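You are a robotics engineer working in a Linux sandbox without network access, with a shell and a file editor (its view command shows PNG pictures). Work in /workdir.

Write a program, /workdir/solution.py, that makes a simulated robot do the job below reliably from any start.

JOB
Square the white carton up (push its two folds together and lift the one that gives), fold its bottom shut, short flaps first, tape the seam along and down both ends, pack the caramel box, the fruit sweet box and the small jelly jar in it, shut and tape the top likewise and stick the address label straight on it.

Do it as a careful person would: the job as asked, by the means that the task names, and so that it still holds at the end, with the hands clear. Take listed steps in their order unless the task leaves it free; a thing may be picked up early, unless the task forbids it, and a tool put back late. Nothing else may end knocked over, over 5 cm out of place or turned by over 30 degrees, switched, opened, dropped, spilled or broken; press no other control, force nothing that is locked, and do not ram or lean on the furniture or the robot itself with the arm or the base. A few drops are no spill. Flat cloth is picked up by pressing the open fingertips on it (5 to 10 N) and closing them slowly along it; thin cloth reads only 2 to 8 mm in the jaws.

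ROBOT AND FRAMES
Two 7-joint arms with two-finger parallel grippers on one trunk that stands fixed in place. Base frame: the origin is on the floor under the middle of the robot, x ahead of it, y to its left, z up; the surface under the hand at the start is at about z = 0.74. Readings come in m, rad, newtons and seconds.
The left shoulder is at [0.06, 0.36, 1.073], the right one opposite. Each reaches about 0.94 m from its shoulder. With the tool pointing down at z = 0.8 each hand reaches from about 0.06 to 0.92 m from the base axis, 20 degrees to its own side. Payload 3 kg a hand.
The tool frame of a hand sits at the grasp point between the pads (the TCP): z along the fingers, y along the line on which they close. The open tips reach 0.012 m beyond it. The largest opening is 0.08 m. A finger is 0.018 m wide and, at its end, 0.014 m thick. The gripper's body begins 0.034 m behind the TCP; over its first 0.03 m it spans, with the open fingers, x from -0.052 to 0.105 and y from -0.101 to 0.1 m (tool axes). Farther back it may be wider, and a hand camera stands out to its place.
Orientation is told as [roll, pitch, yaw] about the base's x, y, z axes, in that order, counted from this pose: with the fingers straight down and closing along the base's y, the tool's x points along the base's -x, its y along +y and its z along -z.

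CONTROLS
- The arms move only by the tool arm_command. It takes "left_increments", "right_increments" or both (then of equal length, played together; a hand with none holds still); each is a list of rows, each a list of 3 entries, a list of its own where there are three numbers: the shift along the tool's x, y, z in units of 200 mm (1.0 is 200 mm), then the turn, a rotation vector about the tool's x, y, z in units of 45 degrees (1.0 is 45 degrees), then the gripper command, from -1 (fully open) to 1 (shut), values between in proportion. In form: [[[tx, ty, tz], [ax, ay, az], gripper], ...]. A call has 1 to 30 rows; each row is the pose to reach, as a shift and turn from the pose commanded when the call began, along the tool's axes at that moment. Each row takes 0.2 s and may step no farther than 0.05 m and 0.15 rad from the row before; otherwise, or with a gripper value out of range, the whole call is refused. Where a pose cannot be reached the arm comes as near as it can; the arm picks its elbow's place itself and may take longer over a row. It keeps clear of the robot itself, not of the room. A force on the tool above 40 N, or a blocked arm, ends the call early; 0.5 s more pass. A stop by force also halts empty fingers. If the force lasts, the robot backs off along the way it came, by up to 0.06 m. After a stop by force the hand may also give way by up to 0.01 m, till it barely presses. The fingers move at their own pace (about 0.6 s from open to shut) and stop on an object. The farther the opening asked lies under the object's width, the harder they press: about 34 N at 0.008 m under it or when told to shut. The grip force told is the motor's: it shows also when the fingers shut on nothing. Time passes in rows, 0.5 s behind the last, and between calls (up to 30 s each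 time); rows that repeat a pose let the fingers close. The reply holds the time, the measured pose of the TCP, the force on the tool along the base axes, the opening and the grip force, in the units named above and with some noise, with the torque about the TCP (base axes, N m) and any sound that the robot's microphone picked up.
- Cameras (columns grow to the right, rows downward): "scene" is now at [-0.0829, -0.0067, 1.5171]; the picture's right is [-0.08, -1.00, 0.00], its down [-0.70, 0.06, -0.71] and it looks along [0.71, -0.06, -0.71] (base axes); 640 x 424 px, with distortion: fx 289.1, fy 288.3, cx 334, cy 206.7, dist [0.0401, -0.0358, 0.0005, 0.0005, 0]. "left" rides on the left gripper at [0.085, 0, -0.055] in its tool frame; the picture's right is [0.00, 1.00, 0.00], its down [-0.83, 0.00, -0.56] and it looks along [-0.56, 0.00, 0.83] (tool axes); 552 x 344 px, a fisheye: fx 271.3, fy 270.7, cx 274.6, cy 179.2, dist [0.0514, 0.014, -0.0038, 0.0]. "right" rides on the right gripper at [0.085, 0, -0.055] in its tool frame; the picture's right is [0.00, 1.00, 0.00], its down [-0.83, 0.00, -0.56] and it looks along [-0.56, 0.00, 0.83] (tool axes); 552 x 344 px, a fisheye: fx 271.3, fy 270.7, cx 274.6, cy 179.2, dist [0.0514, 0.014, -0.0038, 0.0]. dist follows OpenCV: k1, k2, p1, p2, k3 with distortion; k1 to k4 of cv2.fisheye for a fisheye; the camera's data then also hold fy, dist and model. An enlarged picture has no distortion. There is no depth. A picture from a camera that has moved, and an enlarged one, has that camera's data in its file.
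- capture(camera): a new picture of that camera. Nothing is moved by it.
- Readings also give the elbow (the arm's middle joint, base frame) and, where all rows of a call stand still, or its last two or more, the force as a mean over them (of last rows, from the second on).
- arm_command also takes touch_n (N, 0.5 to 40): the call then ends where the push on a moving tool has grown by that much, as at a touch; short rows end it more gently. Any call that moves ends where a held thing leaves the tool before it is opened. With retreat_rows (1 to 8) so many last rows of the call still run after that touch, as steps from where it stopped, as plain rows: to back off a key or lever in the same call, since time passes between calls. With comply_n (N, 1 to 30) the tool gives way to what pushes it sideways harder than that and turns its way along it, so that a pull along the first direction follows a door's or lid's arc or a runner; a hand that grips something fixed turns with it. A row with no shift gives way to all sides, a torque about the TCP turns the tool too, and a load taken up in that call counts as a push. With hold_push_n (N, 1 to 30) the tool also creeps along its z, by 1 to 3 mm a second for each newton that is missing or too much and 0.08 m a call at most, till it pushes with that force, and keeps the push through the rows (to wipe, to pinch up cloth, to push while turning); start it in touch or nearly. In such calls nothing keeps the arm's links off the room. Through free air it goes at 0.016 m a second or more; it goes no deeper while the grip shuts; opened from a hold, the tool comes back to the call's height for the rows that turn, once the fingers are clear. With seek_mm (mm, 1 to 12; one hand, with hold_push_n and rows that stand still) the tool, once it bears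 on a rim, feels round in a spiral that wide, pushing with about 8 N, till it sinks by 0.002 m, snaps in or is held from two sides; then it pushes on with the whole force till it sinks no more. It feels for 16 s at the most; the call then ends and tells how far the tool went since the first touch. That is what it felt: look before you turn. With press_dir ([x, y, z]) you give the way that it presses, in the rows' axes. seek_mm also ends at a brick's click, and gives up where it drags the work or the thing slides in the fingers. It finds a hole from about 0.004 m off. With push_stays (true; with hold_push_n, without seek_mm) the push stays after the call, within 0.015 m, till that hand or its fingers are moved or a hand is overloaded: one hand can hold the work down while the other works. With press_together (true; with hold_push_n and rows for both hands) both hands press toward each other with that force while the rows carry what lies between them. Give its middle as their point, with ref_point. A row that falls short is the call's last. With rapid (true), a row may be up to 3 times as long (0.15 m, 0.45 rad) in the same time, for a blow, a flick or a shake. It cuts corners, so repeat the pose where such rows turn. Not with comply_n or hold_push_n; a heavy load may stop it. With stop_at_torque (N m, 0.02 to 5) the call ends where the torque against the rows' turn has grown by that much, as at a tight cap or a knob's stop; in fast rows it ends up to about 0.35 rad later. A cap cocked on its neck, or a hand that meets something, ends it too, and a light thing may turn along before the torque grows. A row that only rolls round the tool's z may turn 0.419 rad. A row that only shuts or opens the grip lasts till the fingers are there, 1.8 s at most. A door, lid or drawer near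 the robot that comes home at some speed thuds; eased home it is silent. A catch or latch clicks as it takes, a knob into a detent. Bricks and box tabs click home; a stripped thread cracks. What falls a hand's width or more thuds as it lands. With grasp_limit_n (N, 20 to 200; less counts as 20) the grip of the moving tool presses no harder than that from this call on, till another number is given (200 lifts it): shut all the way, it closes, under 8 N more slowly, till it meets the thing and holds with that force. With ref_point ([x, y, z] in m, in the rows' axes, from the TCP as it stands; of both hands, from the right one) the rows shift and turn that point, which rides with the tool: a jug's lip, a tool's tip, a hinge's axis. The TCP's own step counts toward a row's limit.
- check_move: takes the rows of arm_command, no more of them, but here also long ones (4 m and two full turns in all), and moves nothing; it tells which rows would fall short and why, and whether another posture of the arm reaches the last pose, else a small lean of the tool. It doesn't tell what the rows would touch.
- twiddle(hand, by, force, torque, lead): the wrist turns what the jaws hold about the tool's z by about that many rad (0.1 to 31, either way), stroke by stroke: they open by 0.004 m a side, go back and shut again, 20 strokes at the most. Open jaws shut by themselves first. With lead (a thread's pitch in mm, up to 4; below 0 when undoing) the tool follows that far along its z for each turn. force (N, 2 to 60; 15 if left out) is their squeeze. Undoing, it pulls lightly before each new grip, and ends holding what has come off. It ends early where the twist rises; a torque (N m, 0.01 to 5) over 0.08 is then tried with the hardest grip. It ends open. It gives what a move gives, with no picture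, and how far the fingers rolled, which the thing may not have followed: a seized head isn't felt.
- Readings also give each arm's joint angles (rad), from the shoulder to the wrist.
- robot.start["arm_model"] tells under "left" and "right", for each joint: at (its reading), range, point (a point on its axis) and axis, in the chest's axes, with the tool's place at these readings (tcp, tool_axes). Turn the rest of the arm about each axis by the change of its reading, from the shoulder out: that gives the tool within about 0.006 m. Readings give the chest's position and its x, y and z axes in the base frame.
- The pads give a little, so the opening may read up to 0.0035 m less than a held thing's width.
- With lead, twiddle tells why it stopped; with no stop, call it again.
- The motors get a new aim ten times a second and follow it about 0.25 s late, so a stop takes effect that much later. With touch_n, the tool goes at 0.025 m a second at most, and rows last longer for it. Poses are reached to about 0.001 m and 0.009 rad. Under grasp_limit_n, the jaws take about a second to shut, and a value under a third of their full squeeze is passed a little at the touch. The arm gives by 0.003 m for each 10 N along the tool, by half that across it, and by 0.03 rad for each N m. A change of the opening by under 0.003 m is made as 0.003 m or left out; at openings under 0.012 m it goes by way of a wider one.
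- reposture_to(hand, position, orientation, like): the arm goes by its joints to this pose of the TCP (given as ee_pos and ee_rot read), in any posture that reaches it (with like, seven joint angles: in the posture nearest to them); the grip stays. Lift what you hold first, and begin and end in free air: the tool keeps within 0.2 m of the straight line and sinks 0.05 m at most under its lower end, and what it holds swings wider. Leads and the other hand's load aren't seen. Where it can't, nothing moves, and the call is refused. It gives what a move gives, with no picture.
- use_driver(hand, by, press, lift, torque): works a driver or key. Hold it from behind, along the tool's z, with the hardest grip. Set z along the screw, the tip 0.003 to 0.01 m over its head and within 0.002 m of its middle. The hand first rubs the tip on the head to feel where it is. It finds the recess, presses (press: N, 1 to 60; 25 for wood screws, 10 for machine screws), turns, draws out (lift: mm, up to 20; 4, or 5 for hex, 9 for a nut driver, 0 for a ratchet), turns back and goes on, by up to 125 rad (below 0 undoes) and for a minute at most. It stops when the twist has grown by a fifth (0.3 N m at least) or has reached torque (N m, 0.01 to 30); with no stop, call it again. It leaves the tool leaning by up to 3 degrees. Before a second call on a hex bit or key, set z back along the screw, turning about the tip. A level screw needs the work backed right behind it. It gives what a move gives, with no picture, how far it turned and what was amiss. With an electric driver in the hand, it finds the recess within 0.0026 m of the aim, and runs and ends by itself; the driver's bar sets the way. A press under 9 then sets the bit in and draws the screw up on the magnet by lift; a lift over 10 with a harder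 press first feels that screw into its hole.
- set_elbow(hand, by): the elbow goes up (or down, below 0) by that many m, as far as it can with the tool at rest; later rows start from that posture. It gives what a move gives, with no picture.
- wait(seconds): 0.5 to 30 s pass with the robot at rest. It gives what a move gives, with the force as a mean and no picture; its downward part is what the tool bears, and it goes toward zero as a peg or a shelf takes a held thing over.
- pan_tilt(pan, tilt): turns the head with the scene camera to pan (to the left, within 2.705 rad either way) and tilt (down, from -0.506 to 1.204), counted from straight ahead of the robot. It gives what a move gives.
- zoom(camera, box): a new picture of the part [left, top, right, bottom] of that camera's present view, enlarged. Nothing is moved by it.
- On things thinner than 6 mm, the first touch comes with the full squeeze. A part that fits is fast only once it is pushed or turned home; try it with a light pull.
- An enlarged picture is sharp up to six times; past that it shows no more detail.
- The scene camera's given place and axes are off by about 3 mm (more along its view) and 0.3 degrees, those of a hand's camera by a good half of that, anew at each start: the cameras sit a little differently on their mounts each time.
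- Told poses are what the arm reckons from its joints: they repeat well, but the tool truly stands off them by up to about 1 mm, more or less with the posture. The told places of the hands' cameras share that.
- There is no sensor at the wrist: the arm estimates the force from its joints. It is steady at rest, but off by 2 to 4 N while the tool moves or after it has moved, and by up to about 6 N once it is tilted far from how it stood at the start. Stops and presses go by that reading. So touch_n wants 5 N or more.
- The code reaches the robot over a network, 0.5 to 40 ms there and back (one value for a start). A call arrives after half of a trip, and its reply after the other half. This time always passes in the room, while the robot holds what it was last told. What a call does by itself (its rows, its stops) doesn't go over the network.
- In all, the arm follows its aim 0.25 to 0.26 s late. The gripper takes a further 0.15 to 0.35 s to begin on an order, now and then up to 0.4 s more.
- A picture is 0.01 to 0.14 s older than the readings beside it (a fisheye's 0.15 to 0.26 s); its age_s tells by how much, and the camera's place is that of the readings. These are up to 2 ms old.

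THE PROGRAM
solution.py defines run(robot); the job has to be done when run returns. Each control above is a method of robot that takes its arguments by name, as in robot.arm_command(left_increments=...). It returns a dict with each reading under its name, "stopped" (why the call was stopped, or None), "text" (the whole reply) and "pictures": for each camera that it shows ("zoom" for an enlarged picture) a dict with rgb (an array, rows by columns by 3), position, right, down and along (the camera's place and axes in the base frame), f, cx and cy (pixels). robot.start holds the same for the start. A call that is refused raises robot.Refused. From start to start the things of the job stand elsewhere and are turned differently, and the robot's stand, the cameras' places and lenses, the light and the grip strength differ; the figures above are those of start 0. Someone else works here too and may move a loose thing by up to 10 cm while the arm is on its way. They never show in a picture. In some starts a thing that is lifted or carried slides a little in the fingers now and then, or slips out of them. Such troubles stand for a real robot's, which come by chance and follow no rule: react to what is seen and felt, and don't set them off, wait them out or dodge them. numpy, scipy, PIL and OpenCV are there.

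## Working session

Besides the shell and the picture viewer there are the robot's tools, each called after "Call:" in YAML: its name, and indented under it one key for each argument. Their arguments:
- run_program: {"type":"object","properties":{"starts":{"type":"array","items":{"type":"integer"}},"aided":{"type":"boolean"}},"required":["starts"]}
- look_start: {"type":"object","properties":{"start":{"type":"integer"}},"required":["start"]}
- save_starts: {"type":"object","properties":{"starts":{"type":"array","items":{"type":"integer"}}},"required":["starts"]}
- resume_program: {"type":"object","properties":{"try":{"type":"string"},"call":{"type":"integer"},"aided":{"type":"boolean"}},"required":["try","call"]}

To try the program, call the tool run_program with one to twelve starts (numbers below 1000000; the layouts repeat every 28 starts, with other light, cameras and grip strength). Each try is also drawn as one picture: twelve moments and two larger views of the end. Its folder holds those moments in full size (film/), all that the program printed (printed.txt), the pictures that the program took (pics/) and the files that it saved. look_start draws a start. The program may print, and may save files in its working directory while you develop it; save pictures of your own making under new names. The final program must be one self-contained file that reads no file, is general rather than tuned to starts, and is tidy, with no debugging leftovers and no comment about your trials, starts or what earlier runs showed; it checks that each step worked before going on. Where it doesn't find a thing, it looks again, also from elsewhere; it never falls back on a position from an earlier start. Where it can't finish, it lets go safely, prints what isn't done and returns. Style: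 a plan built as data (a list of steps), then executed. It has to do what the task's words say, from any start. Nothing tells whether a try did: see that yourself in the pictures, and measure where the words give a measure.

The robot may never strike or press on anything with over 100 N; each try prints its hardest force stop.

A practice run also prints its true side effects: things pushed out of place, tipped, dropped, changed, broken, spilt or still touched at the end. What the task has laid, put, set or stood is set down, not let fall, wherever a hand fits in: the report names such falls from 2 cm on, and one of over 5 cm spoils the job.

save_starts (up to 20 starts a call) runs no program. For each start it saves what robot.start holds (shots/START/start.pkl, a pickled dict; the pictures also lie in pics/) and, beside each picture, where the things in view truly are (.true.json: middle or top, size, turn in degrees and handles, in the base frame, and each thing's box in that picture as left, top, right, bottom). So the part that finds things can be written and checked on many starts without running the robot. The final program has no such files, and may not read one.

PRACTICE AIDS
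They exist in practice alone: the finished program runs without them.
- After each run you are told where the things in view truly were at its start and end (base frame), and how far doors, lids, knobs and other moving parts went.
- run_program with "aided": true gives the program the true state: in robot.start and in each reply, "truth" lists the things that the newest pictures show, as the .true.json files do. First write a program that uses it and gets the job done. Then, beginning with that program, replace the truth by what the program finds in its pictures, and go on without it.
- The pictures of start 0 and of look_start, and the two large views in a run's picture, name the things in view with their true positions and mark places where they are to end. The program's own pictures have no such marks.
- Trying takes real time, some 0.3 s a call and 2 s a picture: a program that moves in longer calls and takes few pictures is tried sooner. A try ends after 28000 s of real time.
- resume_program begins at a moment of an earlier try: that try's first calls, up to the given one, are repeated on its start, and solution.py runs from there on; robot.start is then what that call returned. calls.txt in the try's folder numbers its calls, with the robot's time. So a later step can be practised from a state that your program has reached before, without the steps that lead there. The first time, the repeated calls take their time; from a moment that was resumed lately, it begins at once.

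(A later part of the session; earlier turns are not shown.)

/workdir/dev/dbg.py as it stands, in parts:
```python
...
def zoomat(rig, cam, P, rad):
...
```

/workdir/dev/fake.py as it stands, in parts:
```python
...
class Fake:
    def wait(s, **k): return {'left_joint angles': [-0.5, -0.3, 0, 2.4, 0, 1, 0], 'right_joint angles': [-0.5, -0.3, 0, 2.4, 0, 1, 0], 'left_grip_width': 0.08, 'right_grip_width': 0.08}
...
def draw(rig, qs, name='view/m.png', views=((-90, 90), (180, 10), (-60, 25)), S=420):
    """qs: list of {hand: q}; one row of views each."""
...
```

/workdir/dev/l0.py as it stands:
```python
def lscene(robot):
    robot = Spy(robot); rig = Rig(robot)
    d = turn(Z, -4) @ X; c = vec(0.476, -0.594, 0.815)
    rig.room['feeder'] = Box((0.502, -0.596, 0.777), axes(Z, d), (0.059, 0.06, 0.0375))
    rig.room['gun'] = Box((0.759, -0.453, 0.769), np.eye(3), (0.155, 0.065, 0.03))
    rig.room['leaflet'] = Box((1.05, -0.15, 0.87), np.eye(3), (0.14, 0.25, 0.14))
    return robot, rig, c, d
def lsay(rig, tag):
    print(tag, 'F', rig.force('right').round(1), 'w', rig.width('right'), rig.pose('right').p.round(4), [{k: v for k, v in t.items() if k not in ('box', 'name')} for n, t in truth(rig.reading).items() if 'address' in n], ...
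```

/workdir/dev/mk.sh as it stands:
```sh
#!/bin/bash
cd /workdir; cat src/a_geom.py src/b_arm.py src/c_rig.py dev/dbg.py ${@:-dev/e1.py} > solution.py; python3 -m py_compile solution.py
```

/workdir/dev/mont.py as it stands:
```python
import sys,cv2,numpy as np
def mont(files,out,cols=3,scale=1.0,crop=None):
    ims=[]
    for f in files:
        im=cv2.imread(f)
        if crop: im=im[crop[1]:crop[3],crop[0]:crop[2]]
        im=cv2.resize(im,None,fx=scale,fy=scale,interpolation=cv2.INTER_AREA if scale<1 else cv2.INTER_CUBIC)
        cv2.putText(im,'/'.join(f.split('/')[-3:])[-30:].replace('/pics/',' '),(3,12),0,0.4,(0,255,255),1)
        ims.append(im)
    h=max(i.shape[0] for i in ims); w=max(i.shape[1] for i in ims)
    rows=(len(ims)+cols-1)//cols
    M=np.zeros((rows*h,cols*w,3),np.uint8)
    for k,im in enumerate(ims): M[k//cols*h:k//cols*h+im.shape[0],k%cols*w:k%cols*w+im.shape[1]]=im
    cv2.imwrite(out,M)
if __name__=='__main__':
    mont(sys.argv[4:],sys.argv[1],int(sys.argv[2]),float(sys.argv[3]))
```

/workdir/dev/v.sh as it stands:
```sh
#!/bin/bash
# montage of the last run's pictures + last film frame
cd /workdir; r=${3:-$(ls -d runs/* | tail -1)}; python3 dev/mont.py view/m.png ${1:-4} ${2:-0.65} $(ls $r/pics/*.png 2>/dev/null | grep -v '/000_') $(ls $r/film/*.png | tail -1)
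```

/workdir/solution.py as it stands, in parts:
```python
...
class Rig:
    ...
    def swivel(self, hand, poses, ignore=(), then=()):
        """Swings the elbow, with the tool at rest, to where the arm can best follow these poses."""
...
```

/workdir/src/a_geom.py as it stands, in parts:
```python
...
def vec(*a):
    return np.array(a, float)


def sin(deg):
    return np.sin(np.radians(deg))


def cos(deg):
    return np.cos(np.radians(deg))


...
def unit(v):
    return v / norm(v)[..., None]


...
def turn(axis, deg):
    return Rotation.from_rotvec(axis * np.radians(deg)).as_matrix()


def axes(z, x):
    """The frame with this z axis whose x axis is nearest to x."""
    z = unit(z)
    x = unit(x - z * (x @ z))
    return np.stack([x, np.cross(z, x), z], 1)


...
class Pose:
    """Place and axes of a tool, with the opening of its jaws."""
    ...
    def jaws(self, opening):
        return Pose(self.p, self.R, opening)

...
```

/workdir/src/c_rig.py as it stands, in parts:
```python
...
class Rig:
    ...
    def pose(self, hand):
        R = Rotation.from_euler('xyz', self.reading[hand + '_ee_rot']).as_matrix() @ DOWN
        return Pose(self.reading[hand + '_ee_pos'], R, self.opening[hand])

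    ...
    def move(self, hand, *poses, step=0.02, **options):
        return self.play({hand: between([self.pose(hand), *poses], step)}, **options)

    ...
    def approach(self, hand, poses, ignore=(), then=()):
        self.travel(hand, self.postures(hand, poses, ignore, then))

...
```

View /workdir/view/m.png

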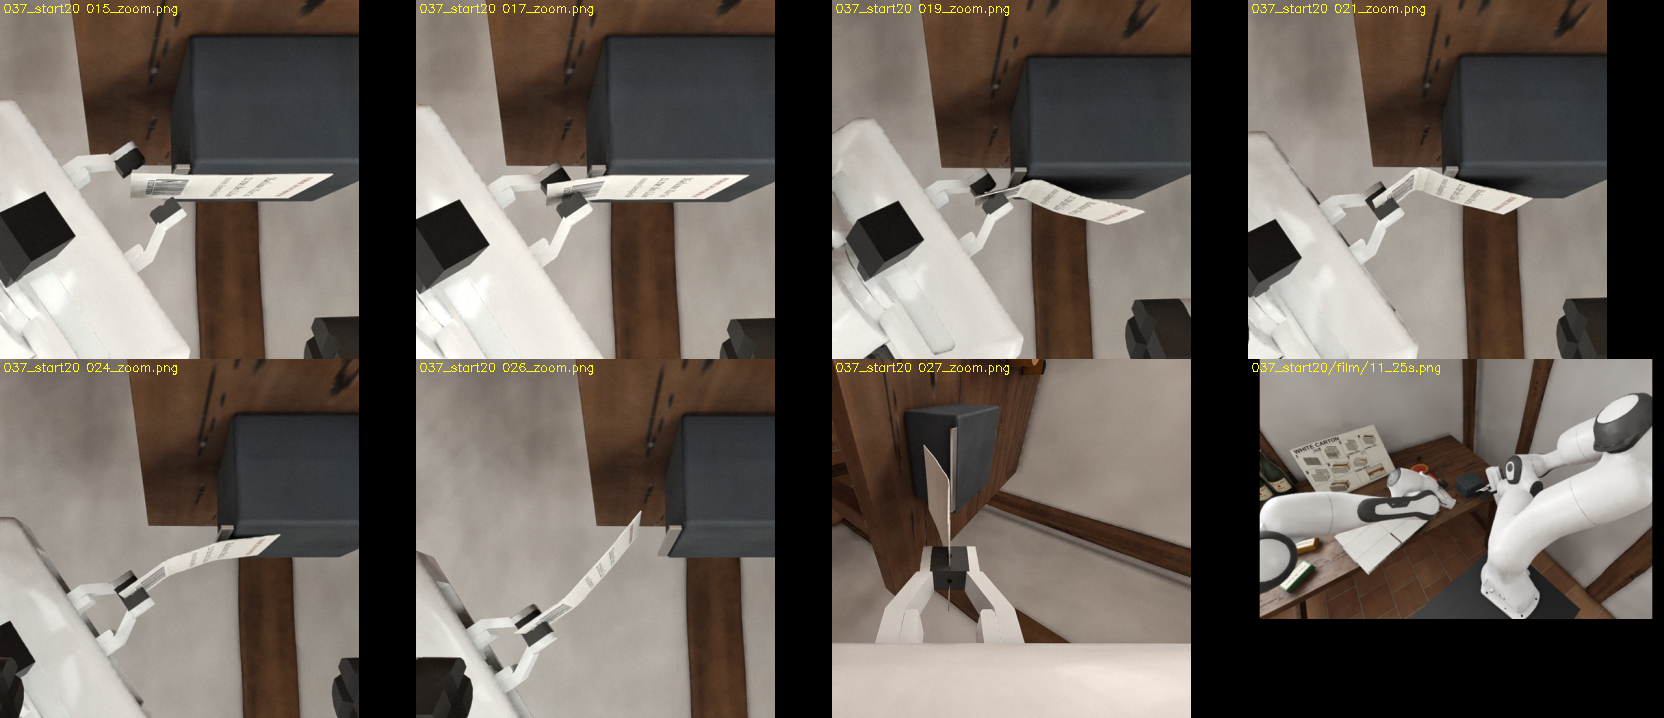

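```bash
cd /workdir && cat > dev/e1.py <<'EOF'
def run(robot):
    robot, rig, c, d = lscene(robot); rig.opening['right'] = 0
    s = np.cross(Z, d); goal = vec(0.58, -0.2, 0.754); e = goal + d * 0.057
    def lay(a3, a2, p, op=0):
        v = lambda a: d * cos(a) - Z * sin(a)
        return Pose(e - 0.038 * v(a3) - 0.038 * v(a2) - 0.029 * v(p), axes(v(p), s), op)
    eye = goal - d * 0.03 + s * 0.22 + Z * 0.1; al = unit(goal + Z * 0.02 - eye)
    R = axes(al, Z) @ turn(Y, 34.25)
    rig.approach('left', [Pose(eye - R @ vec(0.085, 0, -0.055) + Z * 0.04, R, 0.08)])
    K = [(53, 48, 35), (25, 48, 45), (0, 40, 52), (0, 20, 58), (0, 2, 62)]
    rig.approach('right', [lay(*K[0]) + Z * 0.03] + [lay(*k) for k in K])
    for k in K:
        rig.move('right', lay(*k), step=0.004); zoomat(rig, 'left', goal + Z * 0.02, 0.06);  rig.reading = robot.wait(seconds=0.5); lsay(rig, 'lay %s' % (k,))
    rig.jaws('right', 0.012); lsay(rig, 'open'); zoomat(rig, 'left', goal + Z * 0.02, 0.06)
    t = rig.pose('right')
    rig.move('right', t - t.R[:, 2] * 0.03 - d * 0.01, step=0.003); lsay(rig, 'back'); zoomat(rig, 'left', goal + Z * 0.02, 0.06)
    rig.move('right', t - t.R[:, 2] * 0.06 - d * 0.04, step=0.003); lsay(rig, 'back'); zoomat(rig, 'left', goal + Z * 0.02, 0.06)
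EOF
dev/mk.sh dev/l0.py dev/e1.py
```

```text
(no output)
```

Call:
resume_program:
  try: "037_start20"
  call: 23
  aided: true

```text
start 20: the program crashed; ended at 26 s after 1 calls; force stops 0; side effects: gift label is still touched; picture: runs/038_start20/film.png
truly, at the start (base frame, m): white carton middle [0.556, -0.059, 0.742], turned -78.0 degrees; caramel box middle [0.693, 0.192, 0.757], turned 68.0 degrees; white carton inside top [0.51, -0.068, 0.828], turned -78.0 degrees; fruit sweet box middle [0.559, 0.241, 0.755], turned 117.0 degrees; small jelly jar middle [0.862, 0.005, 0.769], turned 155.0 degrees; address label middle [0.476, -0.594, 0.815], turned -94.0 degrees; white carton back bottom flap middle [0.496, -0.244, 0.752], turned to 0.0 degrees (shut 90.0, open 0.0); white carton back wall middle [0.59, -0.225, 0.752], turned to 178.0 degrees (shut 90.0, open 0.0); white carton left wall middle [0.549, -0.024, 0.749], turned to 2.0 degrees (shut 90.0, open 0.0); white carton left top flap middle [0.64, -0.006, 0.749], turned to 0.0 degrees (shut 90.0, open 0.0); white carton back top flap middle [0.685, -0.206, 0.752], turned to 0.0 degrees (shut 90.0, open 0.0); white carton left bottom flap middle [0.459, -0.043, 0.749], turned to 0.0 degrees (shut 90.0, open 0.0); white carton front top flap middle [0.651, -0.039, 0.742], turned to 0.0 degrees (shut 90.0, open 0.0); white carton front bottom flap middle [0.462, -0.078, 0.742], turned to 0.0 degrees (shut 90.0, open 0.0); red tape gun middle [0.759, -0.453, 0.769], turned -1.0 degrees; label feeder middle [0.502, -0.596, 0.777], turned -94.0 degrees
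truly, at the end (base frame, m): white carton middle [0.556, -0.059, 0.742], turned -78.0 degrees; caramel box middle [0.693, 0.192, 0.757], turned 68.0 degrees; white carton inside top [0.51, -0.068, 0.828], turned -78.0 degrees; fruit sweet box middle [0.559, 0.241, 0.755], turned 117.0 degrees; small jelly jar middle [0.862, 0.005, 0.769], turned 155.0 degrees; address label middle [0.386, -0.588, 0.839], turned -94.0 degrees; label feeder middle [0.502, -0.596, 0.777], turned -94.0 degrees; white carton right bottom flap middle [0.507, -0.278, 0.745], turned to -0.0 degrees (shut 90.0, open 0.0); white carton back bottom flap middle [0.496, -0.244, 0.752], turned to 0.0 degrees (shut 90.0, open 0.0); white carton right wall middle [0.598, -0.26, 0.745], turned to 2.0 degrees (shut 90.0, open 0.0); white carton back wall middle [0.59, -0.225, 0.752], turned to 178.0 degrees (shut 90.0, open 0.0); white carton right top flap middle [0.688, -0.241, 0.745], turned to -0.0 degrees (shut 90.0, open 0.0); white carton back top flap middle [0.685, -0.206, 0.752], turned to 0.0 degrees (shut 90.0, open 0.0); white carton front bottom flap middle [0.462, -0.078, 0.742], turned to 0.0 degrees (shut 90.0, open 0.0); white carton left bottom flap middle [0.459, -0.043, 0.749], turned to 0.0 degrees (shut 90.0, open 0.0); red tape gun middle [0.759, -0.453, 0.769], turned -1.0 degrees
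truly, parts that move: white carton back bottom flap turns from 90 (shut) to 0 (open) degrees: 0 at the start, 0 to 0 on the way, 0 at the end; white carton back wall turns from 90 (shut) to 0 (open) degrees: 178 at the start, 178 to 178 on the way, 178 at the end; white carton left wall turns from 90 (shut) to 0 (open) degrees: 2 at the start, 2 to 2 on the way, 2 at the end; white carton left top flap turns from 90 (shut) to 0 (open) degrees: 0 at the start, 0 to 0 on the way, 0 at the end; white carton back top flap turns from 90 (shut) to 0 (open) degrees: 0 at the start, 0 to 0 on the way, 0 at the end; white carton left bottom flap turns from 90 (shut) to 0 (open) degrees: 0 at the start, 0 to 0 on the way, 0 at the end; white carton front top flap turns from 90 (shut) to 0 (open) degrees: 0 at the start, 0 to 0 on the way, 0 at the end; white carton front bottom flap turns from 90 (shut) to 0 (open) degrees: 0 at the start, 0 to 0 on the way, 0 at the end
Traceback (most recent call last):
  File "solution.py", line 475, in run
    rig.approach('left', [Pose(eye - R @ vec(0.085, 0, -0.055) + Z * 0.04, R, 0.08)])
    ~~~~~~~~~~~~^^^^^^^^^^^^^^^^^^^^^^^^^^^^^^^^^^^^^^^^^^^^^^^^^^^^^^^^^^^^^^^^^^^^^
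  File "solution.py", line 396, in approach
    self.travel(hand, self.postures(hand, poses, ignore, then))
    ~~~~~~~~~~~^^^^^^^^^^^^^^^^^^^^^^^^^^^^^^^^^^^^^^^^^^^^^^^^
  File "solution.py", line 393, in travel
    raise Failed('the %s arm finds no way there' % hand)
<run_path>.Failed: the left arm finds no way there
```

```bash
cd /workdir && dev/v.sh 5 0.55
```

```text
(no output)
```

View /workdir/view/m.png

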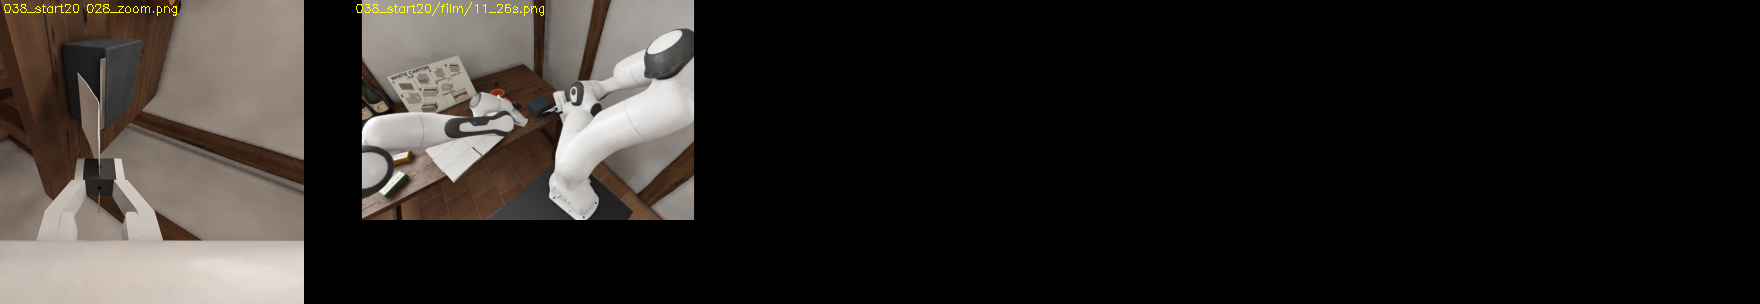

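```bash
cd /workdir && sed -i 's/R = axes(al, Z) @/R = axes(al, -Z) @/; s/s \* 0.22 + Z \* 0.1;/s * 0.3 + Z * 0.12;/' dev/e1.py && dev/mk.sh dev/l0.py dev/e1.py
```

```text
(no output)
```

Call:
resume_program:
  try: "037_start20"
  call: 23
  aided: true

```text
start 20: the program ran to its end; ended at 62 s after 31 calls; force stops 0; side effects: none; picture: runs/039_start20/film.png
truly, at the start (base frame, m): white carton middle [0.556, -0.059, 0.742], turned -78.0 degrees; caramel box middle [0.693, 0.192, 0.757], turned 68.0 degrees; white carton inside top [0.51, -0.068, 0.828], turned -78.0 degrees; fruit sweet box middle [0.559, 0.241, 0.755], turned 117.0 degrees; small jelly jar middle [0.862, 0.005, 0.769], turned 155.0 degrees; address label middle [0.476, -0.594, 0.815], turned -94.0 degrees; white carton back bottom flap middle [0.496, -0.244, 0.752], turned to 0.0 degrees (shut 90.0, open 0.0); white carton back wall middle [0.59, -0.225, 0.752], turned to 178.0 degrees (shut 90.0, open 0.0); white carton left wall middle [0.549, -0.024, 0.749], turned to 2.0 degrees (shut 90.0, open 0.0); white carton left top flap middle [0.64, -0.006, 0.749], turned to 0.0 degrees (shut 90.0, open 0.0); white carton back top flap middle [0.685, -0.206, 0.752], turned to 0.0 degrees (shut 90.0, open 0.0); white carton left bottom flap middle [0.459, -0.043, 0.749], turned to 0.0 degrees (shut 90.0, open 0.0); white carton front top flap middle [0.651, -0.039, 0.742], turned to 0.0 degrees (shut 90.0, open 0.0); white carton front bottom flap middle [0.462, -0.078, 0.742], turned to 0.0 degrees (shut 90.0, open 0.0); red tape gun middle [0.759, -0.453, 0.769], turned -1.0 degrees; label feeder middle [0.502, -0.596, 0.777], turned -94.0 degrees
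truly, at the end (base frame, m): white carton middle [0.546, -0.057, 0.742], turned -80.0 degrees; caramel box middle [0.693, 0.192, 0.757], turned 68.0 degrees; white carton inside top [0.5, -0.066, 0.828], turned -80.0 degrees; fruit sweet box middle [0.559, 0.241, 0.755], turned 117.0 degrees; small jelly jar middle [0.862, 0.005, 0.769], turned 155.0 degrees; address label middle [0.572, -0.203, 0.754], turned -96.0 degrees; white carton back bottom flap middle [0.481, -0.242, 0.752], turned to 0.0 degrees (shut 90.0, open 0.0); white carton back wall middle [0.576, -0.225, 0.752], turned to 178.0 degrees (shut 90.0, open 0.0); white carton front bottom flap middle [0.451, -0.074, 0.742], turned to 0.0 degrees (shut 90.0, open 0.0); white carton left wall middle [0.54, -0.023, 0.749], turned to 2.0 degrees (shut 90.0, open 0.0); white carton left bottom flap middle [0.449, -0.039, 0.749], turned to 0.0 degrees (shut 90.0, open 0.0); white carton left top flap middle [0.631, -0.007, 0.749], turned to 0.0 degrees (shut 90.0, open 0.0); white carton front top flap middle [0.641, -0.041, 0.742], turned to 0.0 degrees (shut 90.0, open 0.0); white carton back top flap middle [0.671, -0.208, 0.752], turned to 0.0 degrees (shut 90.0, open 0.0); red tape gun middle [0.759, -0.453, 0.769], turned -1.0 degrees; label feeder middle [0.502, -0.596, 0.777], turned -94.0 degrees
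truly, parts that move: white carton back bottom flap turns from 90 (shut) to 0 (open) degrees: 0 at the start, 0 to 0 on the way, 0 at the end; white carton back wall turns from 90 (shut) to 0 (open) degrees: 178 at the start, 178 to 178 on the way, 178 at the end; white carton left wall turns from 90 (shut) to 0 (open) degrees: 2 at the start, 2 to 2 on the way, 2 at the end; white carton left top flap turns from 90 (shut) to 0 (open) degrees: 0 at the start, 0 to 0 on the way, 0 at the end; white carton back top flap turns from 90 (shut) to 0 (open) degrees: 0 at the start, 0 to 0 on the way, 0 at the end; white carton left bottom flap turns from 90 (shut) to 0 (open) degrees: 0 at the start, 0 to 0 on the way, 0 at the end; white carton front top flap turns from 90 (shut) to 0 (open) degrees: 0 at the start, 0 to 0 on the way, 0 at the end; white carton front bottom flap turns from 90 (shut) to 0 (open) degrees: 0 at the start, 0 to 0 on the way, 0 at the end
  reposture off by 0.04 [ 0.57 -0.55 -1.38  2.73  1.67  0.25 -1.87] [0.585, -0.588, -1.391, 2.728, 1.653, 0.208, -1.876]
  reposture off by 0.05 [ 0.64 -0.13 -0.86  2.57 -0.41  0.38 -1.84] [0.59, -0.122, -0.813, 2.567, -0.4, 0.374, -1.85]
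  reposture off by 0.05 [ 0.68  0.15 -0.51  2.46 -1.8   0.47 -1.82] [0.726, 0.159, -0.559, 2.454, -1.806, 0.461, -1.806]
lay (53, 48, 35) F [-1.9 -2.4  0.1] w 0.0004 [ 0.5644 -0.2     0.8285] [{'centre': [0.604, -0.205, 0.792], 'size': [0.076, 0.114, 0.0], 'yaw': -94.0, 'tilt': 45, 'foot_top_z': [0.753, 0.83]}] 
lay (25, 48, 45) F [ 0.3 -0.8  0.2] w 0.0004 [ 0.5567 -0.198   0.8194] [{'centre': [0.6, -0.203, 0.787], 'size': [0.076, 0.114, 0.0], 'yaw': -94.0, 'tilt': 37, 'foot_top_z': [0.753, 0.821]}] 
lay (0, 40, 52) F [-1.  -0.2  0.1] w 0.0004 [ 0.5519 -0.1979  0.8016] [{'centre': [0.598, -0.203, 0.779], 'size': [0.076, 0.114, 0.0], 'yaw': -94.0, 'tilt': 25, 'foot_top_z': [0.753, 0.804]}] 
lay (0, 20, 58) F [-1.8 -1.9 -0.6] w 0.0004 [ 0.5479 -0.1972  0.7918] [{'centre': [0.594, -0.203, 0.774], 'size': [0.076, 0.114, 0.0], 'yaw': -95.0, 'tilt': 13, 'foot_top_z': [0.753, 0.794]}] 
lay (0, 2, 62) F [ 2.4 -2.6  6. ] w 0.0004 [ 0.5491 -0.1982  0.7826] [{'centre': [0.594, -0.203, 0.769], 'size': [0.076, 0.114, 0.0], 'yaw': -93.0, 'tilt': 1, 'foot_top_z': [0.751, 0.788]}] 
open F [-0.1 -0.7  0.6] w 0.0123 [ 0.549  -0.1978  0.7828] [{'centre': [0.591, -0.202, 0.769], 'size': [0.076, 0.114, 0.0], 'yaw': -93.0, 'tilt': 0, 'foot_top_z': [0.753, 0.784]}] 
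back F [ 0.3 -1.8  0.2] w 0.0123 [ 0.5237 -0.1968  0.8066] [{'centre': [0.572, -0.203, 0.754], 'size': [0.076, 0.114, 0.0], 'yaw': -96.0, 'tilt': 0, 'foot_top_z': [0.753, 0.754]}] 
back F [-0.7 -1.8  0.7] w 0.0123 [ 0.4807 -0.1931  0.8358] [{'centre': [0.572, -0.203, 0.754], 'size': [0.076, 0.114, 0.0], 'yaw': -96.0, 'tilt': 0, 'foot_top_z': [0.753, 0.754]}]
```

```bash
cd /workdir && dev/v.sh 5 0.55
```

```text
(no output)
```

View /workdir/view/m.png

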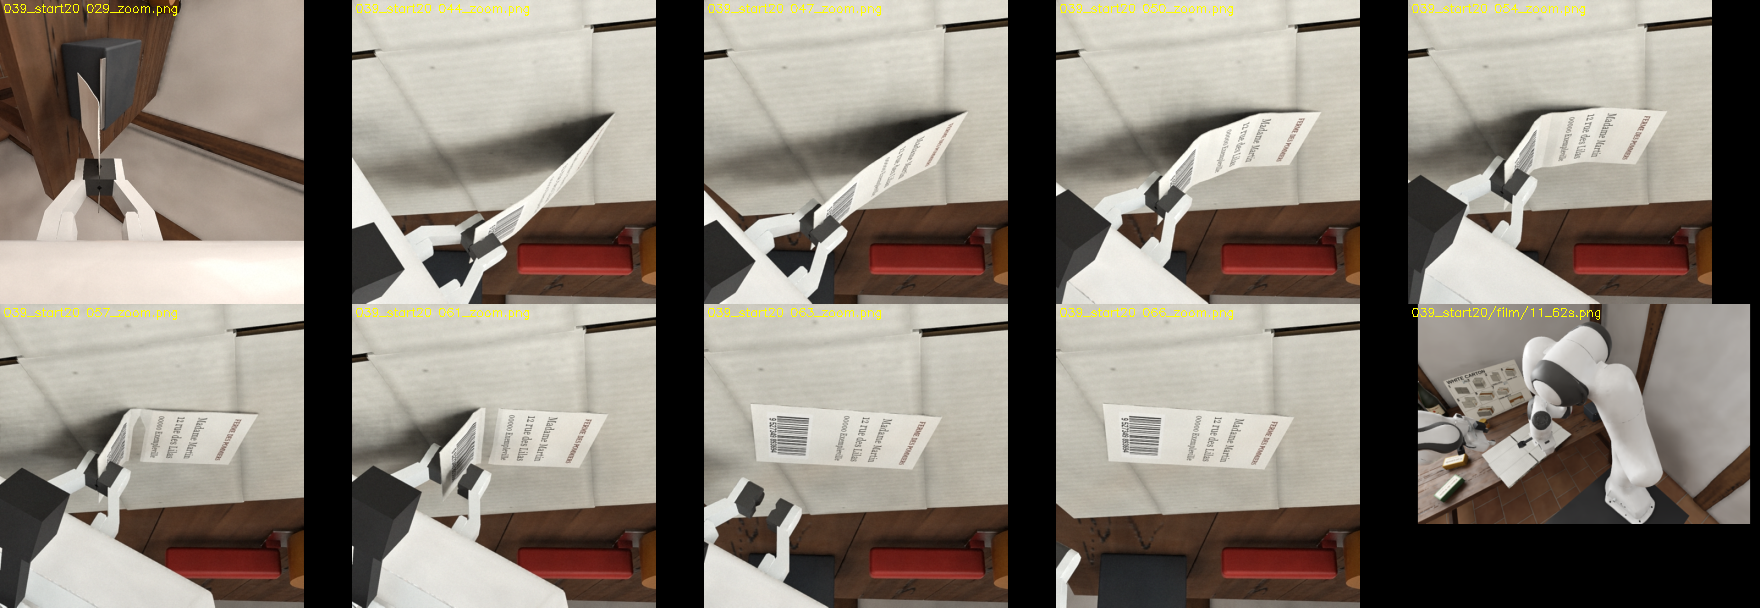

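```bash
cd /workdir
cat dev/lay.py; sed -n '/^def run/,$p' runs/012_start20/solution.py; sed -n '/^def run/,$p' runs/018_start20/solution.py;  sed -n '/^def run/,$p' runs/021_start20/solution.py; ls view
```

```text
import sys; sys.path.insert(0,'/workdir/dev')
from off import *
import pickle
def T0(s):
    T={}
    for c in ['scene','left','right']:
        for t in json.load(open(f'/workdir/shots/{s}/pics/000_{c}.true.json'))['things']: T.setdefault(t['name'],t)
    return T
def cframe(T):
    t=T['white carton inside']; R=Rz(t['yaw']); o=np.array(t['top'])+R[:,1]*0.0475; o[2]=0.74
    return o,R
if __name__=='__main__':
    ims=[]
    for s in range(28):
        T=T0(s); o,R=cframe(T)
        pic=load(f'shots/{s}/pics/000_scene.png')
        im=rect(pic,o,R[:,0],R[:,1],(-0.55,0.75),(-0.3,0.6),0.004,0)
        cv2.putText(im,'%d  %.2f %.2f %d'%(s,o[0],o[1],T['white carton inside']['yaw']+90),(3,im.shape[0]-5),0,0.4,(0,255,255),1)
        out=[]
        for n in ['caramel box','fruit sweet box','small jelly jar','red tape gun','label feeder','leaflet']:
            if n in T:
                t=T[n]; c=R.T@(np.array(t['centre'])-o); Q=R.T@Rz(t['yaw'])
                cs=np.array([c+Q@A(a*t['size'][0]/2,b*t['size'][1]/2,0) for a,b in[(1,1),(1,-1),(-1,-1),(-1,1)]])
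                cv2.polylines(im,[np.int32(np.stack([(cs[:,0]+0.55)/0.004,(0.6-cs[:,1])/0.004],1))],True,(0,255,0))
                if 'gun' in n: out.append('gun gap %.3f v %.3f yaw %d'%((c+Q@A(0.037,0.008,0))[0]-0.054-0.292,(c+Q@A(0.037,0.008,0))[1],t['yaw']-T['white carton inside']['yaw']-90))
                elif 'feed' in n or 'leaf' in n: out.append('%s %.2f %.2f %d'%(n[:4],c[0],c[1],t['yaw']-T['white carton inside']['yaw']))
                else: out.append('%.3f@%.2f'%(-0.122-cs[:,0].max(),c[1]))
        print(s,' | '.join(out)); ims.append(im)
    cv2.imwrite('view/m.png',np.vstack([np.hstack(ims[i:i+6]+[ims[0]*0]*(6-len(ims[i:i+6]))) for i in range(0,28,6)]))
def run(robot):
    b = Bot(robot)
    def pd(d): return (b.R['right'].T @ d).tolist()
    V = -0.01
    for tl, tr, hr in [(8, 25, 0.0105), (8, 5, 0.0100), (5, -8, 0.002), (4, 25, 0.009)]:
        T = truth(robot.capture(camera='scene')); t = T['white carton inside']; C = Rz(t['yaw']); u, v, w = C.T; o = np.array(t['top']) + v * 0.0475; o[2] = 0.74
        at = lambda a, c, d: o + C @ A(a, c, d)
        RL = tool(-w * cs(tl) + u * sn(tl), -u); RR = tool(-w * cs(tr) - u * sn(tr), -u)
        pr = at(0.3, V, hr) - RR @ A(0.0088, 0, 0.012)
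        b.path(left=b.line('left', at(-0.135, V, 0.06), RL, 0.0), right=b.line('right', pr + w * 0.04, RR, 0.0))
        b.path(left=b.line('left', at(-0.135, V, 0.018), RL, 0.0, step=0.01), right=b.line('right', pr, RR, 0.0, step=0.01))
        b.go('left', at(-0.135, V, 0.005), step=0.002, touch_n=6)
        b.go('right', pr - u * 0.03, step=0.003, touch_n=6); show(b, 'push')
        zoomat(b, 'left', at(-0.125, V, 0), 0.03)
        for F in (10, 18, 26):
            b.path(right=[(b.p['right'] + w * 0.0003 * i, RR, 0.0) for i in range(1, 11)], hold_push_n=F, press_dir=pd(-u))
            now = truth(b.last)['white carton left wall']['now']
            print(tl, tr, hr, F, C.T @ (b.p['right'] - o), C.T @ (b.p['left'] - o), b.last['left_ft_force'], now)
            if now > 6: break
        if now > 2.6: break
        b.go('right', b.p['right'] + u * 0.025, step=0.005)
    zoomat(b, 'scene', at(0.08, 0, 0.05), 0.2)
def run(robot):
    b = Bot(robot)
    C = Rz(-78); u, v, w = C.T; o = A(0.555, -0.053, 0.74)
    at = lambda a, c, d: o + C @ A(a, c, d)
    def now(): return ctrue(b.last)[2]
    def say(t): globals()['say'](b, t, C)
    RR = tool(-w * cs(10) - u * sn(10), u)
    b.go('right', b.p['right'] + w * 0.02, R0); b.go('right', None, RR, 0.06)
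    b.go('right', at(0.1, 0, 0.2)); b.go('right', at(0.1, 0, 0.17), step=0.003, touch_n=5); say('on')
    dn = lambda: (b.R['right'].T @ -w).tolist()
    b.path(right=[(b.p['right'], RR, 0.06)] * 4, hold_push_n=6, press_dir=dn())
    b.go('left', b.p['left'] - u * 0.2 + w * 0.1); say('left off')
    def arc(a1, F=6):
        a0 = now(); p0 = b.p['right']
        W = [(p0 + u * 0.17 * (cs(a) - cs(a0)) + w * 0.17 * (sn(a) - sn(a0)), RR, 0.06) for a in np.linspace(a0, a1, int(abs(a1 - a0) / 2) + 2)[1:]]
        b.path(right=W, **(dict(hold_push_n=F, press_dir=dn()) if F else {})); b.last = robot.wait(seconds=0.6); say('arc %d' % a1)
    arc(115); arc(130, 0); arc(145, 0); arc(160, 0)
    for t in (2, 10):
        b.last = robot.wait(seconds=t); say('wait %d' % t)
    p0 = b.p['right']; a0 = now()
    for a in range(150, 79, -10):
        b.go('right', p0 + u * 0.17 * (cs(a) - cs(a0)) + w * 0.17 * (sn(a) - sn(a0)) + w * 0.0002 * (160 - a), step=0.004); b.last = robot.wait(seconds=0.6); say('up %d' % a)
    b.go('right', b.p['right'] + w * 0.03); say('free')
    b.last = robot.wait(seconds=20); say('wait')
def run(robot):
    b = Bot(robot); b.skip = []
    rep = robot.capture(camera='scene')
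    c, C, th, _ = ctrue(rep); u, v, w = C.T
    u = A(u[0], u[1], 0); v = np.cross(Z, u); C = np.stack([u, v, Z], 1)
    b.go('right', [0.5, -0.45, 1.1], R0)
    R = tool(v, -u); g = C @ A(0.085 * cs(th), -0.137 + 0.018, 0.085 + 0.00175)
    b.go('left', b.p['left'] + A(-0.15, 0, 0.1))
    b.go('left', c + g - v * 0.06, R, 0.04)
    b.go('left', c + g, step=0.01)
    b.go('left', g=0.0, grasp_limit_n=20); say(b, 'pinch'); print(b.last['left_grip_width'], b.last['left_joint angles'])
    c1 = A(0.62, -0.09, 0.74 + 0.137); dyaw = 68
    def at(k, dz, m=0):
        Q = Rz(dyaw * m) @ Rot.from_rotvec(-u * np.pi / 2 * k).as_matrix()
        cc = c + (c1 - c) * k; cc[2] = 0.74 + 0.0885 * cs(90 * k) + 0.137 * sn(90 * k) + dz
        return (cc + Q @ g, Q @ R, 0.0)
    b.path(left=[at(0, z) for z in (0.005, 0.01, 0.02, 0.03)]); say(b, 'lift')
    b.path(left=[at(k, 0.03) for k in np.linspace(0, 0.5, 12)[1:]]); say(b, 'half')
    b.path(left=[at(k, 0.03) for k in np.linspace(0.5, 1, 12)[1:]]); say(b, 'full')
    b.path(left=[at(1, 0.03, k) for k in np.linspace(0, 1, 15)[1:]]); say(b, 'yaw')
    b.go('left', at(1, 0.0, 1)[0], step=0.004); say(b, 'down')
    b.go('left', g=0.03); b.go('left', b.p['left'] + Z * 0.05); say(b, 'free')
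    say(b, 'end', rep=zoomat(b, 'scene', c1, 0.22))
    print(b.last['left_joint angles'], b.last['right_joint angles'])
m.png
m2.png
```

```bash
cd /workdir && python3 dev/lay.py
```

```text
0 0.103@-0.01 | 0.090@0.10 | 0.107@0.25 | gun gap 0.012 v 0.006 yaw -9 | labe 0.52 -0.03 -20
1 -0.023@0.20 | 0.067@0.10 | 0.151@-0.08
2 0.104@-0.14 | 0.137@-0.03 | 0.032@-0.05 | gun gap 0.021 v 0.071 yaw 0 | labe 0.51 -0.05 0
3 0.144@-0.08 | 0.019@0.13 | 0.150@0.14 | gun gap 0.020 v 0.071 yaw 0
4 0.047@0.26 | 0.212@0.14 | 0.089@-0.03 | labe 0.53 -0.02 -3
5 0.084@0.02 | 0.041@0.14 | 0.069@0.28 | gun gap 0.013 v -0.009 yaw -17 | labe 0.51 -0.13 -15
6 0.092@-0.01 | 0.171@0.12 | -0.019@0.18 | gun gap 0.000 v -0.034 yaw -16 | labe 0.48 -0.24 -26
7 0.018@-0.05 | 0.080@0.08 | 0.101@-0.06 | gun gap 0.018 v 0.082 yaw 5
8 0.142@-0.06 | 0.072@0.02 | 0.127@0.11 | gun gap 0.020 v 0.071 yaw 0 | labe 0.50 -0.05 0
9 0.048@-0.07 | 0.072@0.09 | 0.007@0.21 | gun gap 0.016 v 0.047 yaw 1 | labe 0.53 -0.02 -11 | leaf 0.12 0.34 -6
10 0.051@0.05 | 0.111@0.20 | -0.009@0.16 | gun gap 0.057 v 0.075 yaw -16 | labe 0.55 -0.06 -41
11 0.162@-0.05 | 0.137@0.10 | 0.081@0.24 | gun gap 0.000 v 0.090 yaw -2 | leaf 0.07 0.43 12
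12 0.106@-0.13 | 0.166@0.03 | 0.061@0.16 | gun gap 0.020 v 0.071 yaw 0 | labe 0.50 -0.05 0
13 0.032@0.16 | 0.039@-0.03 | -0.051@0.19 | gun gap 0.021 v 0.069 yaw 0 | labe 0.50 -0.06 0
14 0.020@-0.10 | 0.154@-0.01 | 0.010@0.18 | gun gap 0.021 v 0.071 yaw 0 | labe 0.51 -0.05 0
15 0.142@0.13 | 0.016@0.00 | 0.181@-0.01 | gun gap 0.020 v 0.072 yaw 0 | labe 0.50 -0.05 0
16 0.050@-0.01 | 0.173@0.06 | 0.123@0.19 | gun gap 0.018 v 0.026 yaw -21
17 0.082@-0.07 | 0.114@0.10 | 0.228@0.16 | gun gap -0.013 v 0.172 yaw 2
18 0.038@-0.06 | 0.124@0.13 | 0.007@0.14 | gun gap 0.043 v 0.071 yaw -5 | labe 0.55 -0.08 4
19 0.035@-0.09 | 0.155@0.04 | 0.066@0.16 | gun gap 0.021 v 0.072 yaw 0 | labe 0.51 -0.05 0
20 0.040@0.19 | 0.111@0.06 | -0.160@0.31 | gun gap 0.083 v 0.154 yaw -13 | labe 0.51 -0.17 -16
21 0.158@-0.07 | 0.106@0.01 | 0.132@0.18 | gun gap 0.020 v 0.073 yaw 0 | labe 0.51 -0.05 0
22 0.161@-0.10 | -0.009@0.21 | 0.054@0.08 | gun gap 0.020 v 0.073 yaw 0 | labe 0.50 -0.05 0
23 0.021@0.05 | 0.147@-0.01 | 0.081@0.15 | gun gap -0.008 v 0.154 yaw -7
24 0.142@-0.10 | 0.009@-0.06 | 0.135@0.18 | gun gap 0.021 v 0.067 yaw 0 | labe 0.51 -0.06 0
25 0.189@-0.07 | 0.125@0.02 | 0.018@-0.04
26 0.113@-0.12 | 0.124@0.19 | 0.027@0.19 | gun gap 0.020 v 0.072 yaw 0 | labe 0.51 -0.05 0
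27 0.061@0.02 | 0.118@0.16 | 0.013@0.14 | gun gap 0.026 v 0.060 yaw -17 | labe 0.55 -0.09 9
```

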